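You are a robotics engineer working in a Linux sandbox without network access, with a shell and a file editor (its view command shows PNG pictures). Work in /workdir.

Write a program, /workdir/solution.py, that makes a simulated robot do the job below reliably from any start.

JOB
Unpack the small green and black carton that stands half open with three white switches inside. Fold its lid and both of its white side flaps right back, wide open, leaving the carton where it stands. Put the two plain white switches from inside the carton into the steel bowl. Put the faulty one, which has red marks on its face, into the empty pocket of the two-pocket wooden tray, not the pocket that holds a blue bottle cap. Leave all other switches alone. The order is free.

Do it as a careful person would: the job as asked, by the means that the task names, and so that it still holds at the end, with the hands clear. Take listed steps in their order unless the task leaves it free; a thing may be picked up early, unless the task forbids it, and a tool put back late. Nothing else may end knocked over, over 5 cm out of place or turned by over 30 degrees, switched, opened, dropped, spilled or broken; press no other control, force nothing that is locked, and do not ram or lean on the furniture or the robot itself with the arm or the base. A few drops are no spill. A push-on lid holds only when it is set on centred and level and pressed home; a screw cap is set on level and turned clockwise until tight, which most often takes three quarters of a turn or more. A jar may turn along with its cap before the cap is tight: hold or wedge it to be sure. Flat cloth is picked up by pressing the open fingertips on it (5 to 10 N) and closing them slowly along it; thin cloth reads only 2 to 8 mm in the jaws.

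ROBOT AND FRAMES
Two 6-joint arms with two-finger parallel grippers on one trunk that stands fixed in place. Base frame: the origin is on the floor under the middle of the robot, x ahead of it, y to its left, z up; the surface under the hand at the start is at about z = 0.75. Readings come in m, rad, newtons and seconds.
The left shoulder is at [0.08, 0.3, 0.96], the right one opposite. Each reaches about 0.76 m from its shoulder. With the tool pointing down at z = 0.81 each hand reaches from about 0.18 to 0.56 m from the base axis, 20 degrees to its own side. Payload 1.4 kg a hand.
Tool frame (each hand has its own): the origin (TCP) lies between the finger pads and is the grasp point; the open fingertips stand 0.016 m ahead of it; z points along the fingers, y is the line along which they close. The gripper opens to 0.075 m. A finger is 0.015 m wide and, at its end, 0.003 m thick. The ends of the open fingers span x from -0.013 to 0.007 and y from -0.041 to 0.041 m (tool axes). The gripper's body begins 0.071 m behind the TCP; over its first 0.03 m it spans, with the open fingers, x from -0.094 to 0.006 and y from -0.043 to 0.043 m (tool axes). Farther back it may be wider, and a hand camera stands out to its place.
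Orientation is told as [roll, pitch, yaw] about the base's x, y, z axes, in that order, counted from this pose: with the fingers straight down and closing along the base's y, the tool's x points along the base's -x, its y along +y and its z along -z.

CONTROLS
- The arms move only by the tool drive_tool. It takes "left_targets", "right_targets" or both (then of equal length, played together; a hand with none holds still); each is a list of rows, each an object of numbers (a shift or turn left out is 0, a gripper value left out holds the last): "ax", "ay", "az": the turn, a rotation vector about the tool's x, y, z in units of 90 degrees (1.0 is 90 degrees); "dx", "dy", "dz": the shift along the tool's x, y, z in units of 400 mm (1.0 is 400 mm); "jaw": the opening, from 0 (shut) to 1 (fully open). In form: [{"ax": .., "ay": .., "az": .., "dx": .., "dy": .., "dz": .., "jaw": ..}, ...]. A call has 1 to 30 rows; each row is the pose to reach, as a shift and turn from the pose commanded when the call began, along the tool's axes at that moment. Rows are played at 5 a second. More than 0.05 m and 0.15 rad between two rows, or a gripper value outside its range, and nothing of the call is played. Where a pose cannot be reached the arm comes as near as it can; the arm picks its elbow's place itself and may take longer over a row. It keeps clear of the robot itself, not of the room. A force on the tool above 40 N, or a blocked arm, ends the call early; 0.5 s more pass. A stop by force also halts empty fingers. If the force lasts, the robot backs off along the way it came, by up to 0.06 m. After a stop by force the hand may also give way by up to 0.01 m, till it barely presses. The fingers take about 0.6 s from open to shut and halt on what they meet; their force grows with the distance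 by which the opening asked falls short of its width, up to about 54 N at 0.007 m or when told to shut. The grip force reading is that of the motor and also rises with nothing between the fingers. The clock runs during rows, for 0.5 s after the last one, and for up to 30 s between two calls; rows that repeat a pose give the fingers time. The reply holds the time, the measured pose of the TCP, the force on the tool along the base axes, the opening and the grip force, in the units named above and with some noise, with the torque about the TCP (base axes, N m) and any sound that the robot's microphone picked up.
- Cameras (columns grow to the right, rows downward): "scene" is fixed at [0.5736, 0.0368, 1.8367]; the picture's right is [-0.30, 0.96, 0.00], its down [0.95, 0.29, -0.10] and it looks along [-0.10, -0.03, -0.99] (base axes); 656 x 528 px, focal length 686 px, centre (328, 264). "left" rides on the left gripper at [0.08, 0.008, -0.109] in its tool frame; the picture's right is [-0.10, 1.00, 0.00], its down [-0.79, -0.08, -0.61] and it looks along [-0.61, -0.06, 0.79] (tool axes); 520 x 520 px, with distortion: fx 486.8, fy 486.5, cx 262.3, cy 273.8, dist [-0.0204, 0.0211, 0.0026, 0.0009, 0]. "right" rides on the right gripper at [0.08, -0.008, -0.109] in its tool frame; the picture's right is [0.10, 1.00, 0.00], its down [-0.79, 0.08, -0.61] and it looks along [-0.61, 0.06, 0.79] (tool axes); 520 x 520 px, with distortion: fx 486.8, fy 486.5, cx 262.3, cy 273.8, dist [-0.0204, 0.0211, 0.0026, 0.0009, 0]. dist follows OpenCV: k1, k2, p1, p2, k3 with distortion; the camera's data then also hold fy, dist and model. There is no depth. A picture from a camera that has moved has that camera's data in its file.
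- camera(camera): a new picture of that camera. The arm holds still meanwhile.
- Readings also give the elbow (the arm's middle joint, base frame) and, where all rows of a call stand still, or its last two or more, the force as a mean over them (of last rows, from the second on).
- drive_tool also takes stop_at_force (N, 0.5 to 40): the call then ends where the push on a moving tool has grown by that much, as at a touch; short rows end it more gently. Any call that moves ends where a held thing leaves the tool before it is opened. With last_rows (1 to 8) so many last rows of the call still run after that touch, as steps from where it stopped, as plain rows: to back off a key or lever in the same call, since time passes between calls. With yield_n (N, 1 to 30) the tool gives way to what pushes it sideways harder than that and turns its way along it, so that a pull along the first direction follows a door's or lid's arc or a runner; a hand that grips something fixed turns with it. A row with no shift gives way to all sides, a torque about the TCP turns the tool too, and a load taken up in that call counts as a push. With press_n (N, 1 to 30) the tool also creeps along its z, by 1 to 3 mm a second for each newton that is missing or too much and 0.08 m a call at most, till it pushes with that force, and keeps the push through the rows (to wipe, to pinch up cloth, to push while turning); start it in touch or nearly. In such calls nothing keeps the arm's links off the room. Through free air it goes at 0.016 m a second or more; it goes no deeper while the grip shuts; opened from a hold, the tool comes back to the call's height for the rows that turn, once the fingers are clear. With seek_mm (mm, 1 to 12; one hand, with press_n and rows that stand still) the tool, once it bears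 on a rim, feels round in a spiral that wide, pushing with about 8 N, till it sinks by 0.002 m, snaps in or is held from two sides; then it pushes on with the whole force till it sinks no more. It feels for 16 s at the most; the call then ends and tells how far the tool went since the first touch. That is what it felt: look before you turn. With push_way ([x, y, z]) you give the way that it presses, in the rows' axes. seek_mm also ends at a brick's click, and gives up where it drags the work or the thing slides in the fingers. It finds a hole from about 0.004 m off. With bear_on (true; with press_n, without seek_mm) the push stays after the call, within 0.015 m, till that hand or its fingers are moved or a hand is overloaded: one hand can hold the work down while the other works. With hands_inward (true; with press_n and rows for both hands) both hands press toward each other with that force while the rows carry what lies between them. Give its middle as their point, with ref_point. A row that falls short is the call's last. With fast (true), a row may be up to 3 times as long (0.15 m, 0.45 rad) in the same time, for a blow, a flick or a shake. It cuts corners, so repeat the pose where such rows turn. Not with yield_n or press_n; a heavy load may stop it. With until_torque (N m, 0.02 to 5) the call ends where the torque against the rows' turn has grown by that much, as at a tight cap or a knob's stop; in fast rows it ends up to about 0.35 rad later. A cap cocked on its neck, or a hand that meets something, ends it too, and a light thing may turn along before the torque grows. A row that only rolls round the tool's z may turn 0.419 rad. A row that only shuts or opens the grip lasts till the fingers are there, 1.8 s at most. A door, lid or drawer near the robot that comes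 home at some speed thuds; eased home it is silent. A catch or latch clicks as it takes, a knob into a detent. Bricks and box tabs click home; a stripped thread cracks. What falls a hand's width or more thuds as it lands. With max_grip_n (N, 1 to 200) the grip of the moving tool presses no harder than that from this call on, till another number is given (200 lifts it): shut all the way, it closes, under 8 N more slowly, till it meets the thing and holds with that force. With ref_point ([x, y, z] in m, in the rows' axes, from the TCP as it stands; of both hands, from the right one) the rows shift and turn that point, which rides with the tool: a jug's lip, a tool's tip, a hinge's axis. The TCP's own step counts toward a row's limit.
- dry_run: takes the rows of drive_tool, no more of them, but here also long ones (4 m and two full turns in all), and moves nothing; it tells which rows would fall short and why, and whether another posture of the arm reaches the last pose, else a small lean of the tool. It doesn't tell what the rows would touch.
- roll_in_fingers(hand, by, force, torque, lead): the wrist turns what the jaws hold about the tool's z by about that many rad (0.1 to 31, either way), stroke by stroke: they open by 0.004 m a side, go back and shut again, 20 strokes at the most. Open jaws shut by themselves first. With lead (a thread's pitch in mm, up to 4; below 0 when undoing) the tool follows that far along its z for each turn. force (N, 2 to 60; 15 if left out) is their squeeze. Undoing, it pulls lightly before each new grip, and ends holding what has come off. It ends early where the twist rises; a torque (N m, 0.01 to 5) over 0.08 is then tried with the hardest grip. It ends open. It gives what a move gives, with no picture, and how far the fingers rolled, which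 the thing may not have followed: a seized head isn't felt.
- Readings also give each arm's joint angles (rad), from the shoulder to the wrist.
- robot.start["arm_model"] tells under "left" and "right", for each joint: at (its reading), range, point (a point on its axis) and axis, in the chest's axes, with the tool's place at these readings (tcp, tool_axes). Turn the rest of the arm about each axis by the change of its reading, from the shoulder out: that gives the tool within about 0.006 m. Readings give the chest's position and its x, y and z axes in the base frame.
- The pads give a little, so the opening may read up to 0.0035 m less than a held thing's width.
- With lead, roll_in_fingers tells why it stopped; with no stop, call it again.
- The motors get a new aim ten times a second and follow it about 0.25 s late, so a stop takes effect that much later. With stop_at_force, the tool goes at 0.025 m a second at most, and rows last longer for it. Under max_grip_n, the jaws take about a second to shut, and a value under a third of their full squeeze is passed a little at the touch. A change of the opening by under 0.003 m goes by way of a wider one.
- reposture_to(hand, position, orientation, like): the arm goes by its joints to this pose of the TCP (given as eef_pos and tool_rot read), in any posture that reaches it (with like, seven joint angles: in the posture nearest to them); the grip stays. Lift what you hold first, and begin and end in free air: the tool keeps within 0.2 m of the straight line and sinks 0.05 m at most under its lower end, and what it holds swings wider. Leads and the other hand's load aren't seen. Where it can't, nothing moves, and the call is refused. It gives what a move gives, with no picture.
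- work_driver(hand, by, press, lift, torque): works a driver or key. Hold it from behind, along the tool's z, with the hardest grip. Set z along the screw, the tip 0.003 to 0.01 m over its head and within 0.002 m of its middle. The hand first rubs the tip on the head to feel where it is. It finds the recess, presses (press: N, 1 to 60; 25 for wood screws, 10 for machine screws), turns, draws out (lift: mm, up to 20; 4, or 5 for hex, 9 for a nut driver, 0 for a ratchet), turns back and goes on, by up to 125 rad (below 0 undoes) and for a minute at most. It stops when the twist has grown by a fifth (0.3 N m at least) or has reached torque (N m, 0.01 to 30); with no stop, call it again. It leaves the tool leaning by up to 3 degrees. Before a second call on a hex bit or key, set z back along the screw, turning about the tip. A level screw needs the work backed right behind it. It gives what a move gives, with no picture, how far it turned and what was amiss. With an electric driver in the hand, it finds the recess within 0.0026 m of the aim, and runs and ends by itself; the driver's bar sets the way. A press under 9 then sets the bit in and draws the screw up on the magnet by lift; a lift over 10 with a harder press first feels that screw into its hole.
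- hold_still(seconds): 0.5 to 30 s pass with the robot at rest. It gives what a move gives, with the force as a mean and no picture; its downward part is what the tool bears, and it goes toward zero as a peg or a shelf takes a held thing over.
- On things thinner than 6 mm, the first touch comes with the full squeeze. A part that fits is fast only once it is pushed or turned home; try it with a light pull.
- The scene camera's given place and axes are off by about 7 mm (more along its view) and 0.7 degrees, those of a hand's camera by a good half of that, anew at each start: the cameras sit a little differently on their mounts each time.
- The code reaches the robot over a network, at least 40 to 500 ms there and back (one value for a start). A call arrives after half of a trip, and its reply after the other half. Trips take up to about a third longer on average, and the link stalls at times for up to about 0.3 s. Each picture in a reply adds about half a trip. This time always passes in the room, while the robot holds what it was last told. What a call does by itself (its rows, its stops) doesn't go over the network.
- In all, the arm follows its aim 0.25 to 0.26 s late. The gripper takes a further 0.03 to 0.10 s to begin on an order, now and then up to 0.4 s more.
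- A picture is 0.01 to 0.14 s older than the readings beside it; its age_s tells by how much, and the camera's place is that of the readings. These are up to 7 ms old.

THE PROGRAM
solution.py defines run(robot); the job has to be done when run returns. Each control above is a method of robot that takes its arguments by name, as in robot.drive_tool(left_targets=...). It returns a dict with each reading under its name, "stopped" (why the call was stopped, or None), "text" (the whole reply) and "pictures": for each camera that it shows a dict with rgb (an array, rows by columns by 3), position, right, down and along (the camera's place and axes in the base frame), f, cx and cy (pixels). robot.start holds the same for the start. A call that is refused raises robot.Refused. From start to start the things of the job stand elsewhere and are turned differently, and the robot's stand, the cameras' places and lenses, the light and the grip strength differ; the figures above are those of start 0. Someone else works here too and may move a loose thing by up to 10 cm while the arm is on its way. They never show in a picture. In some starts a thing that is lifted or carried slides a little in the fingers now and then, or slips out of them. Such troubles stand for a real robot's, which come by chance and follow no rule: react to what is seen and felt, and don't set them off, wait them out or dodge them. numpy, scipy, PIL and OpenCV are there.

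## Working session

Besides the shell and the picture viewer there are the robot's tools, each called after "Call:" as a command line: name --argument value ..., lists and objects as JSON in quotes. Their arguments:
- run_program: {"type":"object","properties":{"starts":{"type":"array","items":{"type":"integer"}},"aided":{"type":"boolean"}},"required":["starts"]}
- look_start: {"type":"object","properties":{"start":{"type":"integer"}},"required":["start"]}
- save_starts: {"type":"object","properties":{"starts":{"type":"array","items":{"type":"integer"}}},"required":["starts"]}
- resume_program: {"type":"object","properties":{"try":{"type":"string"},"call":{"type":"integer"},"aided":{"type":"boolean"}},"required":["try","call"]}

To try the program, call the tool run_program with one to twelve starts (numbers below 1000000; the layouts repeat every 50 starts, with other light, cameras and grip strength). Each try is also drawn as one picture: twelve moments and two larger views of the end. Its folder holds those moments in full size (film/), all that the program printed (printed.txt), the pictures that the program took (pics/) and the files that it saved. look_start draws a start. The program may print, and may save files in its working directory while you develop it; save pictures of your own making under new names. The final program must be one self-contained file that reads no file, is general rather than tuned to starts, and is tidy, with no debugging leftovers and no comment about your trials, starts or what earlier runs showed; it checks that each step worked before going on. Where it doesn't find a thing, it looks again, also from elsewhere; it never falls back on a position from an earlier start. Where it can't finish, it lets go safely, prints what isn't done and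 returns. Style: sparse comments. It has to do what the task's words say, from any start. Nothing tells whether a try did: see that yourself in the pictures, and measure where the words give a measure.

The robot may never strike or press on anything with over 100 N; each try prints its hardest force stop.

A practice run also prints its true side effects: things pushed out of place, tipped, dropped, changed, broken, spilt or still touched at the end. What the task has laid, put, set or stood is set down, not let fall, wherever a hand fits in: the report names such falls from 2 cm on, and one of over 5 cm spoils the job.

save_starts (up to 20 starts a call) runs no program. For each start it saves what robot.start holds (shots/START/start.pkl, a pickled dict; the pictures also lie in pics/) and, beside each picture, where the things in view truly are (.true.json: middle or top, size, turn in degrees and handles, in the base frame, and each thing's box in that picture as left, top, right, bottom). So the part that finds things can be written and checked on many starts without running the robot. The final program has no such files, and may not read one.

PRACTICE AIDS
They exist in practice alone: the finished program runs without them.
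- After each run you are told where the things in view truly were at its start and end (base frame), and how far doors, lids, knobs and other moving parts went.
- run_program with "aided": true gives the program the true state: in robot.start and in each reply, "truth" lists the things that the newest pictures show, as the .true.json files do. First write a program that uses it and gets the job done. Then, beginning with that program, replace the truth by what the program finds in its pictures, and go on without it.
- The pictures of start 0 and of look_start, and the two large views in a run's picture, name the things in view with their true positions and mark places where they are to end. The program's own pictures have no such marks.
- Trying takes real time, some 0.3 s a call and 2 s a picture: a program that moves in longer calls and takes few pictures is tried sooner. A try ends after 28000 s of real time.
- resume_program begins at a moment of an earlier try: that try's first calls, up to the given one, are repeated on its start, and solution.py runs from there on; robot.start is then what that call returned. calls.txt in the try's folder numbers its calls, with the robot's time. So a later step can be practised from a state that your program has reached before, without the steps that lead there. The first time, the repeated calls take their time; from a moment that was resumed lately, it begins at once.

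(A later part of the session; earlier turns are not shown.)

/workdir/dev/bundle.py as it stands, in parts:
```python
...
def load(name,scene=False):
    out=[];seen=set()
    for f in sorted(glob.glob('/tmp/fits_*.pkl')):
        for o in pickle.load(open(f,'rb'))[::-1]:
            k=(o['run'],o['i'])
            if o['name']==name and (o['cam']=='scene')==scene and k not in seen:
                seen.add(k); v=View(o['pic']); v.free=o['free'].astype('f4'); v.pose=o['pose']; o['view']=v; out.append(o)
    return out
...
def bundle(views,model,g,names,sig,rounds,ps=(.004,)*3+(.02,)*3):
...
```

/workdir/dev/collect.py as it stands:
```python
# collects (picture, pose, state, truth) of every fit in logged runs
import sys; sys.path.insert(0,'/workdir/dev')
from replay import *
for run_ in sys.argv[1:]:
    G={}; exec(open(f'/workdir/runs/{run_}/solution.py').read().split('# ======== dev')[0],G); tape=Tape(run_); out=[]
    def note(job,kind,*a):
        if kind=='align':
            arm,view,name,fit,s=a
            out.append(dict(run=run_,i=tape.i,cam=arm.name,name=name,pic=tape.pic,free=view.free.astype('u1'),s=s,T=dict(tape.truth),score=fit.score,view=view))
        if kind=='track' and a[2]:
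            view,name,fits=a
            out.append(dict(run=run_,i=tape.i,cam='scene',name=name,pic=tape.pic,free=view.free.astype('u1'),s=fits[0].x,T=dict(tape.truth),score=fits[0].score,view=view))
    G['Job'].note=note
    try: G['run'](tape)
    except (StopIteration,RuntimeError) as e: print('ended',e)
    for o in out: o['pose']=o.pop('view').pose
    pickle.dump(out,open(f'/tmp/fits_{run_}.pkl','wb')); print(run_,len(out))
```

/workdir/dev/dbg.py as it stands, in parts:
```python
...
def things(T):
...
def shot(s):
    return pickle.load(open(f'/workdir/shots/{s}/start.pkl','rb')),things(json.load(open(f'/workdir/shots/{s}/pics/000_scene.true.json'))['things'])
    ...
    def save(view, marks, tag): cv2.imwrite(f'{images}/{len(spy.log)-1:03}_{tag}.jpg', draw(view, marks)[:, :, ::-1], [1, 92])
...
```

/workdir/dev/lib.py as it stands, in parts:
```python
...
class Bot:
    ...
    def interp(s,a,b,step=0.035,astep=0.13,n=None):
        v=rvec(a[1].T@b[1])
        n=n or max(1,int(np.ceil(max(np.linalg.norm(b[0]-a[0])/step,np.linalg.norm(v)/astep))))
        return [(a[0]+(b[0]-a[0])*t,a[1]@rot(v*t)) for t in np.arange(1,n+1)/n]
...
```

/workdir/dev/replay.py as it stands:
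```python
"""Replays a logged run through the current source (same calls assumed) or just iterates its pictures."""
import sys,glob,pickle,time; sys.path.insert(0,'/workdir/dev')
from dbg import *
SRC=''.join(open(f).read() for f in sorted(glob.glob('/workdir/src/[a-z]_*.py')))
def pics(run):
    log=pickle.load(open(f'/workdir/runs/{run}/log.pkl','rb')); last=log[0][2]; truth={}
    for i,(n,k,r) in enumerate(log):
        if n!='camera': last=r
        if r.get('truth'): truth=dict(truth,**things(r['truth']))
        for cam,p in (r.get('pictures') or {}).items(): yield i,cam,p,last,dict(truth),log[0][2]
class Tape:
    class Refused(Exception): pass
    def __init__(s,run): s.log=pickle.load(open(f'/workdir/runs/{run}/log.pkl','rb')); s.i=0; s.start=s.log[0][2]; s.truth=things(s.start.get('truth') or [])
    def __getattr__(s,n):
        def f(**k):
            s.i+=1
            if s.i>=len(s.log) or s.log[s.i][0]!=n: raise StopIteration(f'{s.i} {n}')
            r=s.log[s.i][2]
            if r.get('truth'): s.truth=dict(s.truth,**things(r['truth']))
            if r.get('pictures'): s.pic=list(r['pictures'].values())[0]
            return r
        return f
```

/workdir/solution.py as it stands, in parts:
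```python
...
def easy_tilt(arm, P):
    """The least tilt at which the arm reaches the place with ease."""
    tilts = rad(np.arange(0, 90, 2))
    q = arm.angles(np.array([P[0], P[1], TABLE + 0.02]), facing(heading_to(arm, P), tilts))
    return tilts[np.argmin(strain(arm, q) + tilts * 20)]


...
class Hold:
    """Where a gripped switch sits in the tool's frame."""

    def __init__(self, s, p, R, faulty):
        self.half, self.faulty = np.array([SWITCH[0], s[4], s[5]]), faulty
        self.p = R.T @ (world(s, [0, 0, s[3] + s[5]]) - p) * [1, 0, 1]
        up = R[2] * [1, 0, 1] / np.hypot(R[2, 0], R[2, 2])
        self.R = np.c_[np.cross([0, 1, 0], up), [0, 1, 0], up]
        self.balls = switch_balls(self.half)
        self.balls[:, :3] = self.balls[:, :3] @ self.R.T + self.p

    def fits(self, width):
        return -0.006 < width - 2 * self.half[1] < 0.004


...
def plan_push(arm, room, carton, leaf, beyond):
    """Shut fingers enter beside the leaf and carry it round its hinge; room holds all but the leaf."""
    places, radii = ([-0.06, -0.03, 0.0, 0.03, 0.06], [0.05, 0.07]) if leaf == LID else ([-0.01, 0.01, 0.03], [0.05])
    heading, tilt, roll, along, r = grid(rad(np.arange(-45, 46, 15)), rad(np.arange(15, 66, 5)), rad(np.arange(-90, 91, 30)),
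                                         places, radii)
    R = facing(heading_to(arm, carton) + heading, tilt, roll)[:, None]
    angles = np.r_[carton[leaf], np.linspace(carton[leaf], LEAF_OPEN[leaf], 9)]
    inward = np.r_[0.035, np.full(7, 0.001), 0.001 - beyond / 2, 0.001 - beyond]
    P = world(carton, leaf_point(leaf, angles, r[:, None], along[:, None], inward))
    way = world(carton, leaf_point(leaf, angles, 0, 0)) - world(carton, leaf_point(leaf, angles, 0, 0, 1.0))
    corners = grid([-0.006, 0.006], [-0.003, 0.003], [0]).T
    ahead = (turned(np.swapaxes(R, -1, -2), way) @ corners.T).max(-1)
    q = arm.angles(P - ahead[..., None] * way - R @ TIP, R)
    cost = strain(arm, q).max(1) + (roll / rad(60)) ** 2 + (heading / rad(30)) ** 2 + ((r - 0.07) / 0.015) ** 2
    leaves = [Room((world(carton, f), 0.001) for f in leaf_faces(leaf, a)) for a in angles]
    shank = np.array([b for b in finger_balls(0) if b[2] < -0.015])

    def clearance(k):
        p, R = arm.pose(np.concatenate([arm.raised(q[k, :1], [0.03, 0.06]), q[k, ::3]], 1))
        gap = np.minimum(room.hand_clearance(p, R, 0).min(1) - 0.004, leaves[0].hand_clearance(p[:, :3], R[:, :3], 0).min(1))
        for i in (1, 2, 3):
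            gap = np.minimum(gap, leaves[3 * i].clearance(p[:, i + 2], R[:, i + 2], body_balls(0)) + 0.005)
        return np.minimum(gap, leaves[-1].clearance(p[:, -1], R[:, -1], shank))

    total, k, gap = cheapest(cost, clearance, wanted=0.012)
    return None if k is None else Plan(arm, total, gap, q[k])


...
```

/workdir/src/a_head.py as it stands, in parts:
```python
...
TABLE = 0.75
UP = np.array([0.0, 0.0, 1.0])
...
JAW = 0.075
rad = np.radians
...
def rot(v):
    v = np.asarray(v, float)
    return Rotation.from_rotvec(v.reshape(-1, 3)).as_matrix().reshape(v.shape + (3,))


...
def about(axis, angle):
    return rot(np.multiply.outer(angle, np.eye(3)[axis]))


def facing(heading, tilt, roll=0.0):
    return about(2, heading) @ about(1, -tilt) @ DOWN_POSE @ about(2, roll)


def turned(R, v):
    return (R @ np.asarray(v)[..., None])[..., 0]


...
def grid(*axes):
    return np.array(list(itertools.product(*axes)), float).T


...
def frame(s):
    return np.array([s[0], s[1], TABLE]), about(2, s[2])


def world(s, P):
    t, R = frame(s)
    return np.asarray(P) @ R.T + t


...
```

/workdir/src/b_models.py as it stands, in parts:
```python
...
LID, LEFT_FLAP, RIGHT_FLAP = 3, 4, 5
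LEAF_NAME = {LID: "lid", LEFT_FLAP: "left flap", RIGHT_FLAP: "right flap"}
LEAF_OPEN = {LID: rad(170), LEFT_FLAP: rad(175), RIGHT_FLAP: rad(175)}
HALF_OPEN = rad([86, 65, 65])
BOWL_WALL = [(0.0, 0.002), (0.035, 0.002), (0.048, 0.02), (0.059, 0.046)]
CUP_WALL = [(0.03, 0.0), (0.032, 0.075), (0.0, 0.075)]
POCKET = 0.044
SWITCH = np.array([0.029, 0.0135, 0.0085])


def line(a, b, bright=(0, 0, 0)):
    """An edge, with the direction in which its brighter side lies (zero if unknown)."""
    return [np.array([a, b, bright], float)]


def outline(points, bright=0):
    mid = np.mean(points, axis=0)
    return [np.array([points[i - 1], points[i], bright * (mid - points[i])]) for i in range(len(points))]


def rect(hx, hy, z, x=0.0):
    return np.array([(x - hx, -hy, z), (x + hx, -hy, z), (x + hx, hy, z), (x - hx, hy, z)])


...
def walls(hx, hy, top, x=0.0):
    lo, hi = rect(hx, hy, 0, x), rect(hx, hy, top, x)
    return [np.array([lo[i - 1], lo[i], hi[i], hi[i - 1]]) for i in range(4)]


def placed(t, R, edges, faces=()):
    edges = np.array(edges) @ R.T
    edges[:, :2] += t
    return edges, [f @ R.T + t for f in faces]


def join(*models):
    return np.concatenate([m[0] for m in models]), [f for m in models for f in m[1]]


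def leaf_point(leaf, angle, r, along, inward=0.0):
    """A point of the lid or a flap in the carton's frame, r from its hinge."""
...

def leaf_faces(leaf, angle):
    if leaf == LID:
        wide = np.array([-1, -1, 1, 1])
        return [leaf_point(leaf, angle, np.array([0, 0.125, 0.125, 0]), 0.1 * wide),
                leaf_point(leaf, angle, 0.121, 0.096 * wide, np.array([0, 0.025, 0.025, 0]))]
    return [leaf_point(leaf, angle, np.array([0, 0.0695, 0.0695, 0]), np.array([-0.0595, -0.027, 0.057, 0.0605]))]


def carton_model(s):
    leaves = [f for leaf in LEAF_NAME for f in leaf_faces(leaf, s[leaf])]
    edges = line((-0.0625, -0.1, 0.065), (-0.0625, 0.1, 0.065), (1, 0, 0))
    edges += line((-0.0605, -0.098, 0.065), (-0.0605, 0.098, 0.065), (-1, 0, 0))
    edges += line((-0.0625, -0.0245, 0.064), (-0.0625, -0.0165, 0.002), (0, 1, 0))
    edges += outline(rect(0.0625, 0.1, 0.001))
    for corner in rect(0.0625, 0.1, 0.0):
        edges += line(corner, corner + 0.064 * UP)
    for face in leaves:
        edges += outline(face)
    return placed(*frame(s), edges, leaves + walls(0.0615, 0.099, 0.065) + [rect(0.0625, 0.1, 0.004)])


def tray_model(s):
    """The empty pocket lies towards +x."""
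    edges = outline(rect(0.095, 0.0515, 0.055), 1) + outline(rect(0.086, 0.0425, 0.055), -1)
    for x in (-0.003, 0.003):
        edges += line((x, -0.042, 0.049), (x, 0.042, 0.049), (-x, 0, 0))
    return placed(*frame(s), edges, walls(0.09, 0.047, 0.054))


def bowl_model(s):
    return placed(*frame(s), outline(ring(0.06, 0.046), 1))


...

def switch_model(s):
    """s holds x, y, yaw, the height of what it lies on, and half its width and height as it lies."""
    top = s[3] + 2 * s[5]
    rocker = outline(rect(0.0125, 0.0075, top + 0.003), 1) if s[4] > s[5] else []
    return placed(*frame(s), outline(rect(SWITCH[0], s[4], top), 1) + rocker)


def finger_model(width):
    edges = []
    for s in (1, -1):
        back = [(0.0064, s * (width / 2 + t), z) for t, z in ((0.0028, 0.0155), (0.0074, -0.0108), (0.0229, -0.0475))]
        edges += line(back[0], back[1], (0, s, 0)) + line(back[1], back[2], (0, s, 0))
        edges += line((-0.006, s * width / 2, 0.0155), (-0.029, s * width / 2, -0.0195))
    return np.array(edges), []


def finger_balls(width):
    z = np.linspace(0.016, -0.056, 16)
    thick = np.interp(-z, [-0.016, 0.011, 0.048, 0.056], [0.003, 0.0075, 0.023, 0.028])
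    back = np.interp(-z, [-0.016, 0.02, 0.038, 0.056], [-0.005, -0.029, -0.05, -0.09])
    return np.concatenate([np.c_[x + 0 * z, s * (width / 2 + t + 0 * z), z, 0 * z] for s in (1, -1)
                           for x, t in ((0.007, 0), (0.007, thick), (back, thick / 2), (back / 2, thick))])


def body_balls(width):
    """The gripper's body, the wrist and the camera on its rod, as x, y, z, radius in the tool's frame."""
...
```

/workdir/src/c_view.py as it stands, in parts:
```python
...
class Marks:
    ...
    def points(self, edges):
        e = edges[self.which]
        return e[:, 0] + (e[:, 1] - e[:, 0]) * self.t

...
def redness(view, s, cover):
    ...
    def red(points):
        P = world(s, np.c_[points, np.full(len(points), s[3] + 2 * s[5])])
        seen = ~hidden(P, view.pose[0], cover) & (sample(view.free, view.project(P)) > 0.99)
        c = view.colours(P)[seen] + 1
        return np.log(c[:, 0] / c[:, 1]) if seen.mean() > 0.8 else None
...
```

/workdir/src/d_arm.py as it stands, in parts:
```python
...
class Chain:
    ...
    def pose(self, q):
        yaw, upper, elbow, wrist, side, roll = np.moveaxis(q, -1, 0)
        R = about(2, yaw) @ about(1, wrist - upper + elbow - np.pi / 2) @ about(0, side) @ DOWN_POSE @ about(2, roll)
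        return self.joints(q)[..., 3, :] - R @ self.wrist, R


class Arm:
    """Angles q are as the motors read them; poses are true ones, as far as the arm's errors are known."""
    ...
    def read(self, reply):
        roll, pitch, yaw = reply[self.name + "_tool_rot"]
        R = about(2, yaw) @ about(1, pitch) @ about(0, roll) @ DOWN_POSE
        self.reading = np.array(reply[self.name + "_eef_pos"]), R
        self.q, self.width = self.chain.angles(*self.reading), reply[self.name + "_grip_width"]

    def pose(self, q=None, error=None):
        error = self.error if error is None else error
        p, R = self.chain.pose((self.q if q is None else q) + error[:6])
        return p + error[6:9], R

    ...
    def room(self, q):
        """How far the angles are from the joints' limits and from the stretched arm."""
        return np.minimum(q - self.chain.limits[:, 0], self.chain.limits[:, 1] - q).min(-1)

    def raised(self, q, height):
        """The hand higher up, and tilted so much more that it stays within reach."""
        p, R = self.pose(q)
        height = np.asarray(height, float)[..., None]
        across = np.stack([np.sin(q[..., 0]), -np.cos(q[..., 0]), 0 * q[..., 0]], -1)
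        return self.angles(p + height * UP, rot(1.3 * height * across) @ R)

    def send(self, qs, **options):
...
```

View /workdir/view/a.png

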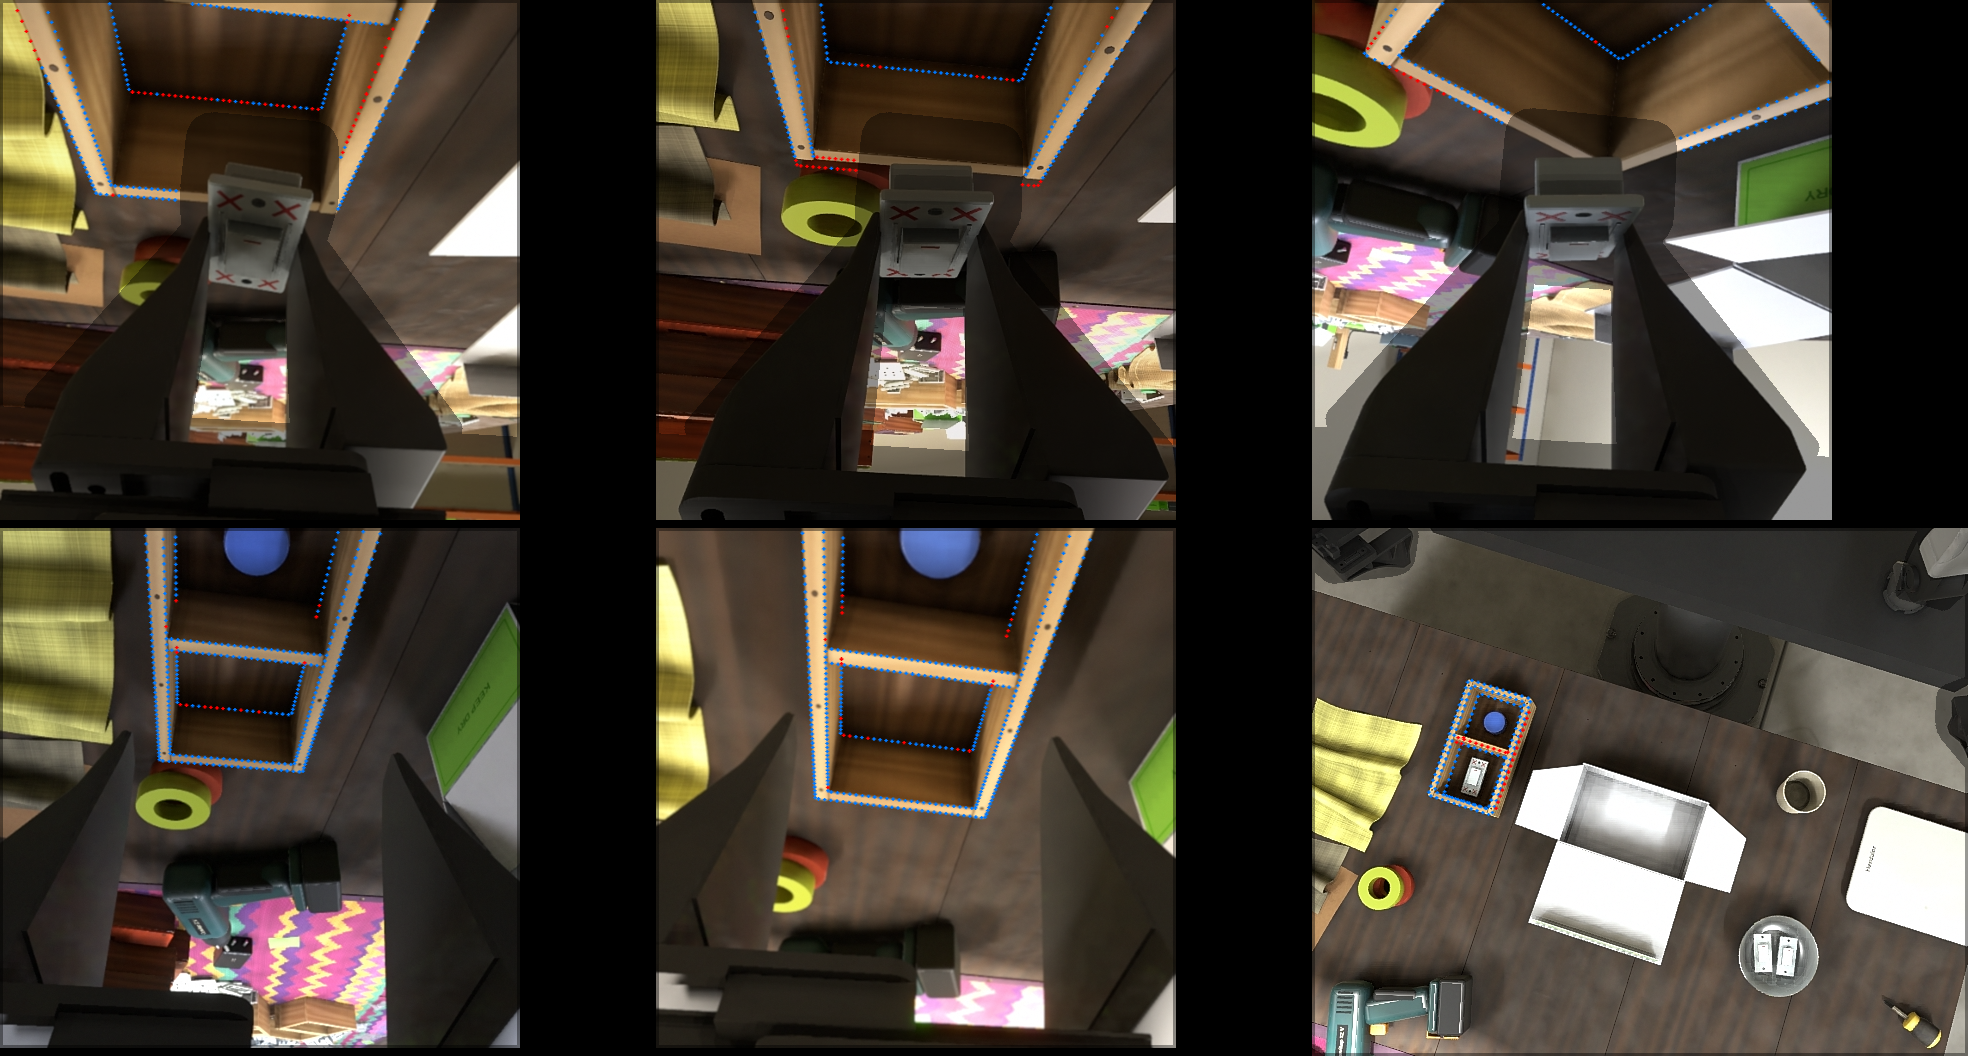

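```bash
cd /workdir
python3 - <<'E'
import sys,pickle,numpy as np; sys.path.insert(0,'dev')
from dbg import *
for r in ['012_start0']+[f'013_start{s}' for s in (1,3,21,23,39)]:
    log=pickle.load(open(f'runs/{r}/log.pkl','rb')); seen=set()
    for n,k,rep in log:
        if n=='camera' and k['camera']=='scene':
            T=things(rep['truth'])
            for t in T['sw']:
                d=np.array(t['centre'][:2])-T['bowl'][:2]
                if np.linalg.norm(d)<.06:
                    a=np.radians(t['yaw']); key=(r,(np.array([[np.cos(a),np.sin(a)],[-np.sin(a),np.cos(a)]])@d*1e3).round().tolist().__str__(),t['centre'][2],t['tilt'],str(t['foot_top_z']),str(t['size']))
                    if key not in seen: seen.add(key); print(*key)
from PIL import Image
fs=[('runs/013_start8/pics/086_left.png',(150,150,350,300)),('runs/013_start8/pics/065_right.png',(170,130,370,280)),('runs/013_start8/pics/057_right.png',(170,0,370,150)),('runs/013_start8/pics/049_left.png',(110,40,310,190))]
W=Image.new('RGB',(1600,1200))
for k,(f,b) in enumerate(fs): W.paste(Image.open(f).crop(b).point(lambda v:int(255*(v/255)**.6)).resize((800,600),Image.LANCZOS),(k%2*800,k//2*600))
W.resize((1200,900)).save('view/a.png')
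E
```

```text
012_start0 [-1.0, -17.0] 0.765 0 [0.757, 0.774] [0.058, 0.027, 0.017]
012_start0 [2.0, 19.0] 0.765 0 [0.757, 0.774] [0.058, 0.027, 0.017]
013_start1 [-1.0, 18.0] 0.765 0 [0.757, 0.774] [0.058, 0.027, 0.017]
013_start1 [2.0, -24.0] 0.768 18 [0.756, 0.781] [0.058, 0.027, 0.017]
013_start3 [-1.0, -21.0] 0.765 0 [0.757, 0.774] [0.058, 0.027, 0.017]
013_start3 [0.0, 19.0] 0.765 0 [0.757, 0.774] [0.058, 0.027, 0.017]
013_start21 [3.0, -20.0] 0.765 0 [0.757, 0.774] [0.058, 0.027, 0.017]
013_start21 [-1.0, -21.0] 0.765 0 [0.757, 0.774] [0.058, 0.027, 0.017]
013_start21 [-17.0, -6.0] 0.769 11 [0.755, 0.783] [0.058, 0.027, 0.017]
013_start23 [0.0, -22.0] 0.765 0 [0.757, 0.774] [0.058, 0.027, 0.017]
013_start23 [0.0, -21.0] 0.765 0 [0.757, 0.774] [0.058, 0.027, 0.017]
013_start23 [2.0, 13.0] 0.767 6 [0.756, 0.778] [0.058, 0.027, 0.017]
013_start39 [-3.0, -18.0] 0.765 0 [0.757, 0.774] [0.058, 0.027, 0.017]
013_start39 [-0.0, -20.0] 0.765 0 [0.757, 0.774] [0.058, 0.027, 0.017]
013_start39 [12.0, 12.0] 0.767 9 [0.757, 0.778] [0.058, 0.027, 0.017]
```

View /workdir/view/a.png

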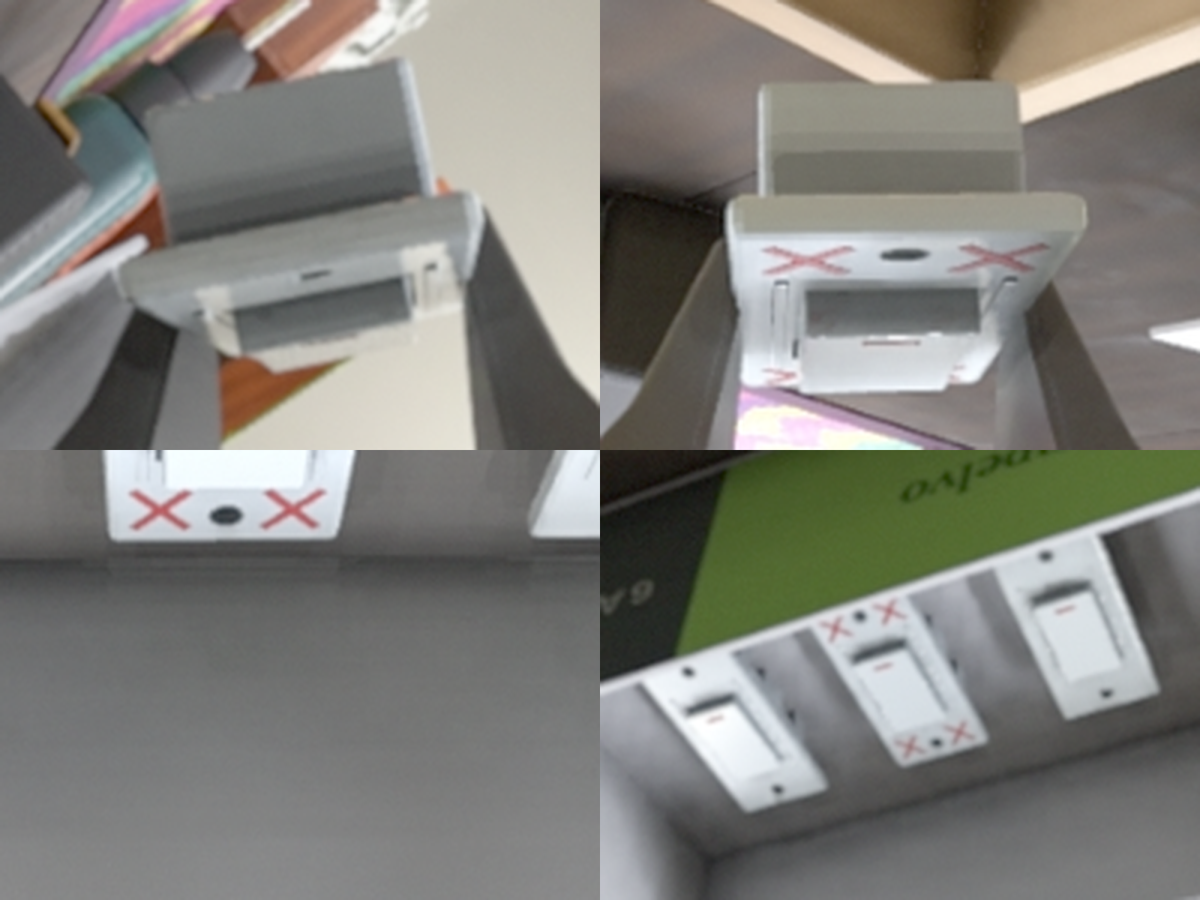

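```bash
cd /workdir; cp -r src /workdir/dev/src_v1
python3 - <<'E'
import re
s=open('src/b_models.py').read()
s=s.replace('''BOWL_WALL = [(0.0, 0.002), (0.035, 0.002), (0.048, 0.02), (0.059, 0.046)]''','''BOWL_WALL = [(0.0, 0.007), (0.039, 0.007), (0.047, 0.021), (0.0585, 0.046)]''')
s=s.replace('''SWITCH = np.array([0.029, 0.0135, 0.0085])
''','''# Half length, half width, bottom and top of a switch's parts.
PLATE, BODY, ROCKER = (0.029, 0.0135, 0.0055, 0.0085), (0.02, 0.011, -0.0085, 0.0055), (0.0125, 0.0075, 0.0085, 0.0115)
''')
a=s.index('def leaf_faces'); b=s.index('def bowl_model')
s=s[:a]+'''def leaf_faces(leaf, angle):
    if leaf == LID:
        wide, far = np.array([-1, -1, 1, 1]), np.array([0, 1, 1, 0])
        return [leaf_point(leaf, angle, 0.124 * far, 0.0996 * wide, 0.0004 + 0.0008 * far),
                leaf_point(leaf, angle, 0.12, 0.0937 * wide, 0.001 + 0.021 * far)]
    return [leaf_point(leaf, angle, np.array([-0.0005, 0.0688, 0.0688, -0.0005]), np.array([-0.06, -0.028, 0.0567, 0.06]))]


def carton_model(s):
    """s holds x, y, yaw and the angles of the leaves; the lid is hinged towards +x."""
    leaves = [f for leaf in LEAF_NAME for f in leaf_faces(leaf, s[leaf])]
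    edges = line((-0.0626, -0.1, 0.0638), (-0.0626, 0.1, 0.0638), (1, 0, 0))
    edges += line((-0.0603, -0.098, 0.0638), (-0.0603, 0.098, 0.0638), (-1, 0, 0))
    edges += line((-0.0626, -0.0238, 0.064), (-0.0626, -0.0159, 0.002), (0, 1, 0))
    edges += outline(rect(0.0625, 0.1, 0.0))
    for corner in rect(0.0625, 0.1, 0.0)[[0, 3]]:
        edges += line(corner, corner + 0.063 * UP)
    for face in leaves:
        edges += outline(face)
    return placed(*frame(s), edges, leaves + walls(0.0615, 0.099, 0.064) + [rect(0.0625, 0.1, 0.003)])


def tray_model(s):
    """The empty pocket lies towards +x."""
    edges = outline(rect(0.0936, 0.0505, 0.0542), 1) + outline(rect(0.086, 0.043, 0.0542), -1)
    edges += outline(rect(0.0856, 0.043, 0.0056), -1)
    for x in (-0.0038, 0.0038):
        edges += line((x, -0.043, 0.047), (x, 0.043, 0.047), (-x, 0, 0))
    return placed(*frame(s), edges, walls(0.087, 0.0435, 0.053) + walls(0, 0.043, 0.047)[1:2])


'''+s[b:]
a=s.index('def switch_model'); b=s.index('def finger_model')
s=s[:a]+'''def switch_frame(s):
    """s holds x, y, yaw, z, pitch and bank."""
    return np.array([s[0], s[1], s[3]]), about(2, s[2]) @ about(1, s[4]) @ about(0, s[5])


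def switch_model(s):
    return placed(*switch_frame(s), outline(rect(*PLATE[:2], PLATE[3]), 1) + outline(rect(*ROCKER[:2], ROCKER[3]), 1))


def switch_points():
    return np.concatenate([grid(np.linspace(-x, x, 5), [-y, y], [z]).T for x, y, z in
                           ((*PLATE[:2], PLATE[2]), (*PLATE[:2], PLATE[3]), BODY[:3], (*ROCKER[:2], ROCKER[3]))])


'''+s[b:]
s=s.replace('''def join(*models):
    return np.concatenate([m[0] for m in models]), [f for m in models for f in m[1]]


''','')
open('src/b_models.py','w').write(s)
s=open('src/c_view.py').read()
s=s.replace('''        P = world(s, np.c_[points, np.full(len(points), s[3] + 2 * s[5])])
''','''        p, R = switch_frame(s)
        P = p + np.c_[points, np.full(len(points), PLATE[3])] @ R.T
''')
open('src/c_view.py','w').write(s)
s=open('src/d_arm.py').read()
s=s.replace('''    def raised(self, q, height):
        """The hand higher up, and tilted so much more that it stays within reach."""
        p, R = self.pose(q)
        height = np.asarray(height, float)[..., None]
        across = np.stack([np.sin(q[..., 0]), -np.cos(q[..., 0]), 0 * q[..., 0]], -1)
        return self.angles(p + height * UP, rot(1.3 * height * across) @ R)
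''','''    def raised(self, q, height, slant=0.0):
        """The hand higher up, drawn back by slant, and tilted so much more that it stays within reach."""
        p, R = self.pose(q)
        height = np.asarray(height, float)[..., None]
        across = np.stack([np.sin(q[..., 0]), -np.cos(q[..., 0]), 0 * q[..., 0]], -1)
        return self.angles(p + height * (UP - slant * R[..., 2] * [1, 1, 0]), rot(1.3 * height * across) @ R)
''')
open('src/d_arm.py','w').write(s)
E
cat > src/e_plan.py <<'E'
# ---------------------------------------------------------------- planning

FAR = 0.03
TIP = np.array([0.001, 0.0, 0.016])
CAMERA = np.array([0.08, 0.0, -0.109])
GRASP_OPENING = 0.0085
RELEASE_OPENING = 0.004
HEIGHTS = np.array([0.0, 0.012, 0.028, 0.048, 0.075])


class Room:
    """Obstacles: flat plates with half their thickness, round things by their profile, and the ground's height."""

    def __init__(self, plates, rounds=(), ground=lambda P: TABLE):
        self.plates, self.rounds, self.ground = list(plates), list(rounds), ground
        planes = []
        for q, half in self.plates:
            n = np.cross(q[2] - q[0], q[3] - q[1])
            normals = np.r_[np.cross(np.roll(q, -1, 0) - q, n), [n]]
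            normals /= np.linalg.norm(normals, axis=1)[:, None]
            planes.append(np.c_[normals, (normals * q[[0, 1, 2, 3, 0]]).sum(1)])
        self.planes = np.float32(planes)

    def distance(self, P, reach):
        out = np.full(len(P), reach, np.float32)
        x, y, z = np.float32(P.T).copy()

        def near(lo, hi):
            lo, hi = np.float32(lo - reach), np.float32(hi + reach)
            return np.flatnonzero((z < hi[2]) & (x > lo[0]) & (x < hi[0]) & (y > lo[1]) & (y < hi[1]))

        for (q, half), planes in zip(self.plates, self.planes):
            k = near(q.min(0) - half, q.max(0) + half)
            d = planes[:, :3] @ [x[k], y[k], z[k]] - planes[:, 3:]
            beside, off = d[:4].max(0), np.abs(d[4]) - half
            gap = np.hypot(np.maximum(beside, 0), np.maximum(off, 0)) + np.minimum(np.maximum(beside, off), 0)
            out[k] = np.minimum(out[k], gap)
        for s, profile in self.rounds:
            wide, top = np.max(profile, axis=0)
            k = near(np.r_[s[:2] - wide, 0], np.r_[s[:2] + wide, TABLE + top])
            r, h = np.hypot(x[k] - np.float32(s[0]), y[k] - np.float32(s[1])), z[k] - TABLE
            for (r0, h0), (r1, h1) in zip(profile, profile[1:]):
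                t = np.clip(((r - r0) * (r1 - r0) + (h - h0) * (h1 - h0)) / ((r1 - r0) ** 2 + (h1 - h0) ** 2), 0, 1)
                out[k] = np.minimum(out[k], np.hypot(r - r0 - t * (r1 - r0), h - h0 - t * (h1 - h0)))
        return out

    def clearance(self, p, R, balls):
        """Bare points, such as the fingertips, may come close to the ground."""
        P = p[..., None, :] + balls[:, :3] @ np.swapaxes(R, -1, -2)
        gap = self.distance(P.reshape(-1, 3), FAR + balls[:, 3].max()).reshape(P.shape[:-1])
        if balls[:, 3].any():
            gap = np.minimum(gap, P[..., 2] - self.ground(P))
        return np.minimum((gap - balls[:, 3]).min(-1), FAR)

    def hand_clearance(self, p, R, width):
        return np.minimum(self.clearance(p, R, finger_balls(width)), self.clearance(p, R, body_balls(width)))


def switch_plates(s):
    p, R = switch_frame(s)
    return [(p + rect(x, y, (low + high) / 2) @ R.T, (high - low) / 2) for x, y, low, high in (PLATE, BODY, ROCKER)]


def strain(arm, q):
    """A nearly stretched arm is imprecise, and the joints have their limits."""
    return (np.maximum(rad(34) - q[..., 2], 0) / rad(5)) ** 2 + (np.maximum(0.12 - arm.room(q), 0) / 0.01) ** 2


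def crowding(gap, wanted):
    return (np.maximum(wanted - gap, 0) / 0.002) ** 2 + np.maximum(0.002 - gap, 0) / 0.0002


def heading_to(arm, P):
    return np.arctan2(P[1] - arm.chain.base[1], P[0] - arm.chain.base[0])


def easy_tilt(arm, P):
    """The least tilt at which the arm reaches the place with ease."""
    tilts = rad(np.arange(0, 90, 2))
    q = arm.angles(np.array([P[0], P[1], TABLE + 0.02]), facing(heading_to(arm, P), tilts))
    return tilts[np.argmin(strain(arm, q) + tilts * 20)]


class Plan:
    """The best way within the bounds, found by evolution, or the best one near an earlier plan.

    ways(*x) gives the angles and the cost of candidates, gaps(angles, *x) their clearance, which takes longer.
    """

    def __init__(self, arm, bounds, ways, gaps, wanted, least, earlier=None):
        rng, (low, high) = np.random.default_rng(0), np.transpose(bounds)
        X = earlier.x[None] if earlier else rng.uniform(low, high, (12000, len(low)))
        best = []
        for spread in (0.02, 0.01, 0.005, 0) if earlier else (0.12, 0.08, 0.05, 0.03, 0.02, 0.01, 0):
            q, cost = ways(*X.T)
            order = np.argsort(cost)[:1800]
            for k in np.split(order, range(150, len(order), 150)):
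                if len(best) == 15 and cost[k[0]] > best[-1][0]:
                    break
                gap = gaps(q[k], *X[k].T)
                best = sorted([*best, *zip(cost[k] + crowding(gap, wanted), gap, X[k], q[k])], key=lambda b: b[0])[:15]
            X = np.array([b[2] for b in best])[rng.integers(len(best), size=450)]
            X = np.clip(X + rng.normal(size=X.shape) * spread * (high - low), low, high)
        self.arm, (self.cost, self.gap, self.x, self.q) = arm, best[0]
        self.safe = self.gap > least and arm.room(self.q).min() > 0.06


def plan_view(arm, room, hold, P, distance, lowest):
    """A pose from which the hand camera looks down steeply at P, past the fingers and what they hold."""
    def ways(heading, tilt, off, far):
        R = facing(heading_to(arm, P) + heading, tilt)
        p = P - turned(R, CAMERA + (distance * far)[:, None] * np.c_[-np.sin(off), 0 * off, np.cos(off)])
        q = arm.angles(p, R)
        cost = ((tilt + off - rad(34)) / rad(7)) ** 2 + ((heading + heading_to(arm, P) / 2) / rad(12)) ** 2
        cost += ((off - rad(20 if hold else 26)) / rad(4)) ** 2 + ((far - 1) / 0.2) ** 2
        return q, cost + strain(arm, q) + (np.maximum(lowest - p[:, 2], 0) / 0.003) ** 2

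    bounds = [rad([-30, 30]), rad([8, 60]), rad([18, 35]), (1, 1.4)]
    return Plan(arm, bounds, ways, lambda q, *x: room.hand_clearance(*arm.pose(q), JAW), FAR, 0.015)


def plan_grasp(arm, room, s, ideal_tilt, earlier=None):
    centre, lying = switch_frame(s)
    width = 2 * (PLATE[1] + GRASP_OPENING)

    def ways(tilt, lean, twist, along, flip):
        R = lying @ about(2, np.pi * np.round(flip) + twist) @ about(0, lean) @ facing(0.0, tilt)
        depth = -0.003 + np.abs(np.sin(lean)) * width / 2 + 0.006 * np.sin(tilt)
        q = arm.angles(centre + np.c_[along, 0 * along, depth] @ lying.T - R @ TIP, R)
        middle = along * (1 - 2 * np.round(flip)) - 0.008 * np.tan(tilt)
        cost = (lean / rad(5)) ** 2 + (twist / rad(5)) ** 2 + (middle / 0.007) ** 2 + ((tilt - ideal_tilt) / rad(8)) ** 2
        return q, cost + strain(arm, q)

    def gaps(q, tilt, lean, twist, *rest):
        gap = room.hand_clearance(*arm.pose(arm.raised(q[:, None], [0, 0.025, 0.06])), width).min(1)
        return np.minimum(gap, GRASP_OPENING - 0.012 * np.abs(np.sin(twist)))

    bounds = [rad([0, 66]), rad([-15, 15]), rad([-14, 14]), (-0.018, 0.018), (0, 1)]
    return Plan(arm, bounds, ways, gaps, 0.008, 0.001, earlier)


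class Hold:
    """Where a gripped switch sits in the tool's frame."""

    def __init__(self, s, p, R, width, faulty):
        centre, lying = switch_frame(s)
        self.width, self.faulty = width, faulty
        self.p = R.T @ (centre - p) * [1, 0, 1]
        up = lying[:, 2] @ R * [1, 0, 1]
        up /= np.linalg.norm(up)
        self.R = np.c_[np.cross([0, 1, 0], up), [0, 1, 0], up]
        self.points = switch_points()
        self.balls = np.c_[self.points @ self.R.T + self.p, np.zeros(len(self.points))]

    def fits(self, width):
        return abs(width - self.width) < 0.006


def plan_place(arm, room, hold, middle, reach, ground, apart=0.0, earlier=None):
    """Sets the held switch down on the ground within reach of middle; with apart, so that a second one fits beside it."""
    rest = ground(middle) - hold.points[:, 2].min()
    plates = Room(room.plates)

    def lies(yaw, along, aside, pitch, bank, lift):
        lying = about(2, heading_to(arm, middle) + yaw) @ about(1, pitch) @ about(0, bank)
        offset = turned(about(2, heading_to(arm, middle) + yaw), np.c_[along, aside, 0 * along]) + np.r_[middle[:2], 0]
        P = offset[:, None] + hold.points @ np.swapaxes(lying, 1, 2)
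        return offset + np.outer((ground(P) - P[..., 2]).max(1) + lift, UP), lying

    def ways(yaw, along, aside, pitch, bank, lift, slant):
        centre, lying = lies(yaw, along, aside, pitch, bank, lift)
        R = lying @ hold.R.T
        q = arm.angles(centre - R @ hold.p, R)
        fall = centre[:, 2] - rest
        cost = (fall / 0.005) ** 2 + (np.maximum(fall - 0.014, 0) / 0.003) ** 2 + (pitch / rad(12)) ** 2 + (bank / rad(14)) ** 2
        cost += (along / reach) ** 2 + ((np.abs(aside) - apart) / (0.002 if apart else reach)) ** 2 + (slant / 1.5) ** 2
        return q, cost + strain(arm, q) + (yaw / rad(60)) ** 2

    def gaps(q, *x):
        p, R = arm.pose(arm.raised(q[:, None], HEIGHTS, x[6][:, None, None]))
        gap = np.minimum(room.hand_clearance(p, R, hold.width + 2 * RELEASE_OPENING), plates.clearance(p, R, hold.balls) + 0.002)
        if apart:
            beside = p - 2 * x[2][:, None, None] * R[:, :1, :, 1] * [1, 1, 0]
            twin = np.minimum(plates.hand_clearance(beside, R, hold.width), plates.clearance(beside, R, hold.balls))
            gap = np.minimum(gap, np.maximum(twin + 0.003, 0.003 + 0.1 * twin))
        return gap.min(1)

    bounds = [rad([-80, 80]), (-reach, reach), (-reach, reach), rad([-40, 25]), rad([-50, 50]), (0, 0.025), (0, 1.6)]
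    plan = Plan(arm, bounds, ways, gaps, 0.008, -0.001, earlier)
    (centre,), _ = lies(*plan.x[:6, None])
    plan.fall, plan.way = centre[2] - rest, arm.raised(plan.q, HEIGHTS, plan.x[6])
    plan.lie = np.array([*centre[:2], heading_to(arm, middle) + plan.x[0], rest, 0, 0])
    return plan


def plan_push(arm, room, carton, leaf, beyond, earlier=None):
    """Shut fingers enter beside the leaf and carry it round its hinge; room holds all but the leaf."""
    angles = np.r_[carton[leaf], np.linspace(carton[leaf], LEAF_OPEN[leaf], 9)]
    inward = np.r_[0.035, np.full(7, 0.001), 0.001 - beyond / 2, 0.001 - beyond]
    way = world(carton, leaf_point(leaf, angles, 0, 0)) - world(carton, leaf_point(leaf, angles, 0, 0, 1.0))
    corners = grid([-0.006, 0.006], [-0.003, 0.003], [0])
    leaves = [Room((world(carton, f), 0.001) for f in leaf_faces(leaf, a)) for a in angles]
    shank = np.array([b for b in finger_balls(0) if b[2] < -0.015])

    def ways(heading, tilt, roll, along, r):
        R = facing(heading_to(arm, carton) + heading, tilt, roll)[:, None]
        P = world(carton, leaf_point(leaf, angles, r[:, None], along[:, None], inward))
        ahead = (turned(np.swapaxes(R, -1, -2), way) @ corners).max(-1)
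        q = arm.angles(P - ahead[..., None] * way - R @ TIP, R)
        cost = (roll / rad(60)) ** 2 + (heading / rad(30)) ** 2 + ((r - 0.07) / 0.015) ** 2 + ((along - 0.01) / 0.04) ** 2
        return q, cost + strain(arm, q).max(1)

    def gaps(q, *x):
        p, R = arm.pose(np.concatenate([arm.raised(q[:, :1], [0.03, 0.06]), q[:, ::3]], 1))
        gap = np.minimum(room.hand_clearance(p, R, 0).min(1) - 0.004, leaves[0].hand_clearance(p[:, :3], R[:, :3], 0).min(1))
        for i in (1, 2, 3):
            gap = np.minimum(gap, leaves[3 * i].clearance(p[:, i + 2], R[:, i + 2], body_balls(0)) + 0.005)
        return np.minimum(gap, leaves[-1].clearance(p[:, -1], R[:, -1], shank))

    reach = [(-0.06, 0.06), (0.045, 0.07)] if leaf == LID else [(-0.01, 0.03), (0.045, 0.05)]
    return Plan(arm, [rad([-45, 45]), rad([15, 70]), rad([-90, 90]), *reach], ways, gaps, 0.012, 0.0, earlier)


E
cat > dev/t6.py <<'E'
import sys,time,glob; sys.path.insert(0,'dev')
from dbg import *
for f in sorted(glob.glob('src/[a-e]_*.py')): exec(open(f).read())
class Rb: pass
def mkroom(T,sw=(),without=None):
    c=T['carton']
    pl=[(world(c,f),.001) for f in walls(.0615,.099,.064)+[f for l in LEAF_NAME if l!=without for f in leaf_faces(l,c[l])]]
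    pl+=[(world(T['tray'],f),.004) for f in walls(.09,.047,.051)]+[(world(T['tray'],walls(0,.047,.044)[1]),.004)]
    gr=lambda P:TABLE+.022*((abs(P[...,0]-c[0]+.06)<.1)&(abs(P[...,1]-c[1]-.46)<.125))
    return Room(pl+[p for s in sw for p in switch_plates(s)],[(T['bowl'],BOWL_WALL),(T['cup'],CUP_WALL)],gr)
def desc(p):
    q=p.q if p.q.ndim==1 else p.q[-1]; R=p.arm.pose(q)[1]
    return f"{'' if p.safe else '!'}{p.arm.name[0]} c{p.cost:.0f} g{p.gap*1e3:.1f} t{np.degrees(np.arccos(-R[2,2])):.0f} e{np.degrees(q[2]):.0f}"+(f" ypb{np.degrees(p.x[[0,3,4]]).round().astype(int).tolist()} {(p.x[1:3]*1e3).round().astype(int).tolist()} s{p.x[6]:.1f} f{p.fall*1e3:.0f}" if hasattr(p,'fall') else '')
if __name__=='__main__':
  mode=sys.argv[1]
  for s in map(int,sys.argv[2:]):
    d,T=shot(s); rb=Rb(); rb.start=d; L,Rr=Arm(rb,'left'),Arm(rb,'right'); c=T['carton']; t0=time.time()
    T.setdefault('cup',np.r_[c[:2]+[-.12,.23],0]); T.setdefault('tray',np.r_[c[:2]+[-.04,-.26],0]); T['tray'][2]=0
    o=[f'{s} {c[:2].round(2)} b{(T["bowl"]-c[:3])[:2].round(2)}']
    for leaf,arms in ((LEFT_FLAP,[L]),(RIGHT_FLAP,[Rr]),(LID,[L,Rr])):
        if 'p' in mode: o+=[desc(plan_push(a,mkroom(T,without=leaf),c,leaf,.002)) for a in arms]
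        c[leaf]=LEAF_OPEN[leaf]
    sw=[np.array([c[0],c[1]+y,0,.7605,0,0]) for y in (.05,0,-.05)]
    if 'g' in mode:
        o+=[desc(plan_grasp(a,mkroom(T,[sw[j] for j in k]),sw[i],rad(30))) for a,i,k in ((Rr,1,(0,2)),(L,0,(2,)),(L,2,()),(Rr,2,()))]
    if 't' in mode:
        g=plan_grasp(Rr,mkroom(T,sw[::2]),sw[1],rad(25)); h=Hold(sw[1],*Rr.pose(g.q),.0257,True); P=world(T['tray'],[POCKET,0,0])
        o+=[desc(g),desc(plan_place(Rr,mkroom(T),h,P,.01,lambda P:0*P[...,0]+.755))]
    if 'b' in mode:
        B=world(T['bowl'],[0,0,0]); tl=np.clip(easy_tilt(L,B),rad(25),rad(48)); 
        gr=lambda P:TABLE+np.interp(np.linalg.norm(P[...,:2]-B[:2],axis=-1),*np.array(BOWL_WALL).T,right=.1)
        done=[]
        for w,rest in ((sw[0],sw[2:]),(sw[2],[])):
            g=plan_grasp(L,mkroom(T,rest),w,tl)
            if g.gap<.004 or g.cost>15: w=np.array([c[0]-.113,c[1]+.05,0,.7585,0,0]); g=plan_grasp(L,mkroom(T),w,tl); o+=['relay']
            h=Hold(w,*L.pose(g.q),.0257,False)
            p=plan_place(L,mkroom(T,done),h,B,.028,gr,0 if done else .019); o+=[desc(p)]; done.append(p.lie)
    print(*o,f'{time.time()-t0:.0f}s',sep=' | ',flush=True)
E
export OMP_NUM_THREADS=1; (python3 dev/t6.py b 8 23 6 29 34 3 0 > /tmp/o1 & python3 dev/t6.py b 21 39 13 2 9 28 44 > /tmp/o2; wait); cat /tmp/o1 /tmp/o2
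```

```text
8 [ 0.63 -0.02] b[0.15 0.23] | l c16 g6.2 t60 e24 ypb[4, -13, -7] [-11, -18] s0.4 f15 | l c16 g4.4 t61 e31 ypb[-14, -11, 8] [-18, 8] s0.5 f16 | 1s
23 [ 0.62 -0.02] b[0.14 0.2 ] | l c6 g6.4 t57 e30 ypb[2, -11, -8] [-3, -18] s0.3 f9 | l c9 g5.3 t59 e33 ypb[3, -9, 1] [-6, 18] s0.0 f12 | 1s
6 [0.61 0.03] b[0.14 0.21] | l c4 g6.9 t56 e30 ypb[5, -9, -10] [-1, -19] s0.3 f7 | l c6 g6.4 t56 e31 ypb[-7, -10, 11] [-1, 22] s0.1 f9 | 1s
29 [ 0.61 -0.07] b[0.12 0.3 ] | l c2 g7.1 t52 e35 ypb[4, 0, -9] [-6, -18] s0.1 f4 | relay | l c6 g5.5 t50 e34 ypb[1, -2, 8] [-2, 22] s0.8 f9 | 1s
34 [ 0.59 -0.02] b[0.12 0.19] | l c2 g7.1 t46 e33 ypb[1, -5, 3] [5, 18] s0.0 f5 | l c4 g5.1 t47 e39 ypb[4, -2, -8] [-3, -22] s0.1 f6 | 1s
3 [ 0.63 -0.07] b[0.03 0.24] | relay | l c2 g6.8 t35 e34 ypb[-13, 0, 7] [-1, 18] s0.5 f4 | relay | l c4 g6.1 t37 e33 ypb[-45, -3, 6] [12, -16] s0.1 f7 | 1s
0 [0.51 0.02] b[0.12 0.27] | l c1 g7.1 t28 e40 ypb[6, -2, -8] [0, -18] s0.3 f4 | l c4 g5.5 t28 e45 ypb[-3, -3, 6] [-6, 21] s0.0 f7 | 1s
21 [0.51 0.03] b[0.01 0.2 ] | l c2 g7.0 t26 e64 ypb[-63, -1, -9] [-3, -18] s0.1 f4 | l c4 g6.1 t22 e71 ypb[-32, 3, 3] [8, 19] s0.2 f7 | 1s
39 [0.58 0.03] b[0.02 0.2 ] | l c3 g7.0 t31 e36 ypb[-71, -4, 8] [0, 18] s0.6 f3 | l c5 g5.4 t36 e48 ypb[-51, -1, -8] [-8, -21] s1.2 f6 | 1s
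13 [ 0.54 -0.02] b[0.01 0.2 ] | l c2 g6.9 t27 e59 ypb[-42, -2, -8] [-3, -18] s0.2 f4 | l c4 g5.7 t34 e75 ypb[-14, 0, -4] [7, 19] s0.0 f7 | 1s
2 [ 0.55 -0.02] b[0.03 0.2 ] | l c2 g6.6 t28 e43 ypb[-42, -2, -9] [-5, -18] s0.1 f4 | l c4 g6.0 t34 e63 ypb[-16, 1, -3] [8, 19] s0.8 f7 | 1s
9 [ 0.56 -0.02] b[0.1  0.18] | l c3 g6.5 t33 e31 ypb[15, -1, -4] [-1, 19] s0.7 f7 | l c5 g5.6 t34 e31 ypb[12, 6, -11] [-1, -23] s0.1 f7 | 1s
28 [ 0.6  -0.02] b[0.07 0.19] | l c3 g7.0 t45 e33 ypb[-32, -7, -10] [-6, -19] s1.3 f4 | l c4 g6.0 t41 e33 ypb[-10, 5, -2] [6, 18] s1.2 f6 | 1s
44 [ 0.55 -0.07] b[0.09 0.19] | l c2 g6.4 t38 e38 ypb[-22, -5, 1] [2, 18] s0.6 f3 | l c6 g5.7 t48 e38 ypb[-52, -3, 0] [11, -16] s0.2 f9 | 1s<string>:20: RuntimeWarning: invalid value encountered in divide
<string>:20: RuntimeWarning: invalid value encountered in divide
```

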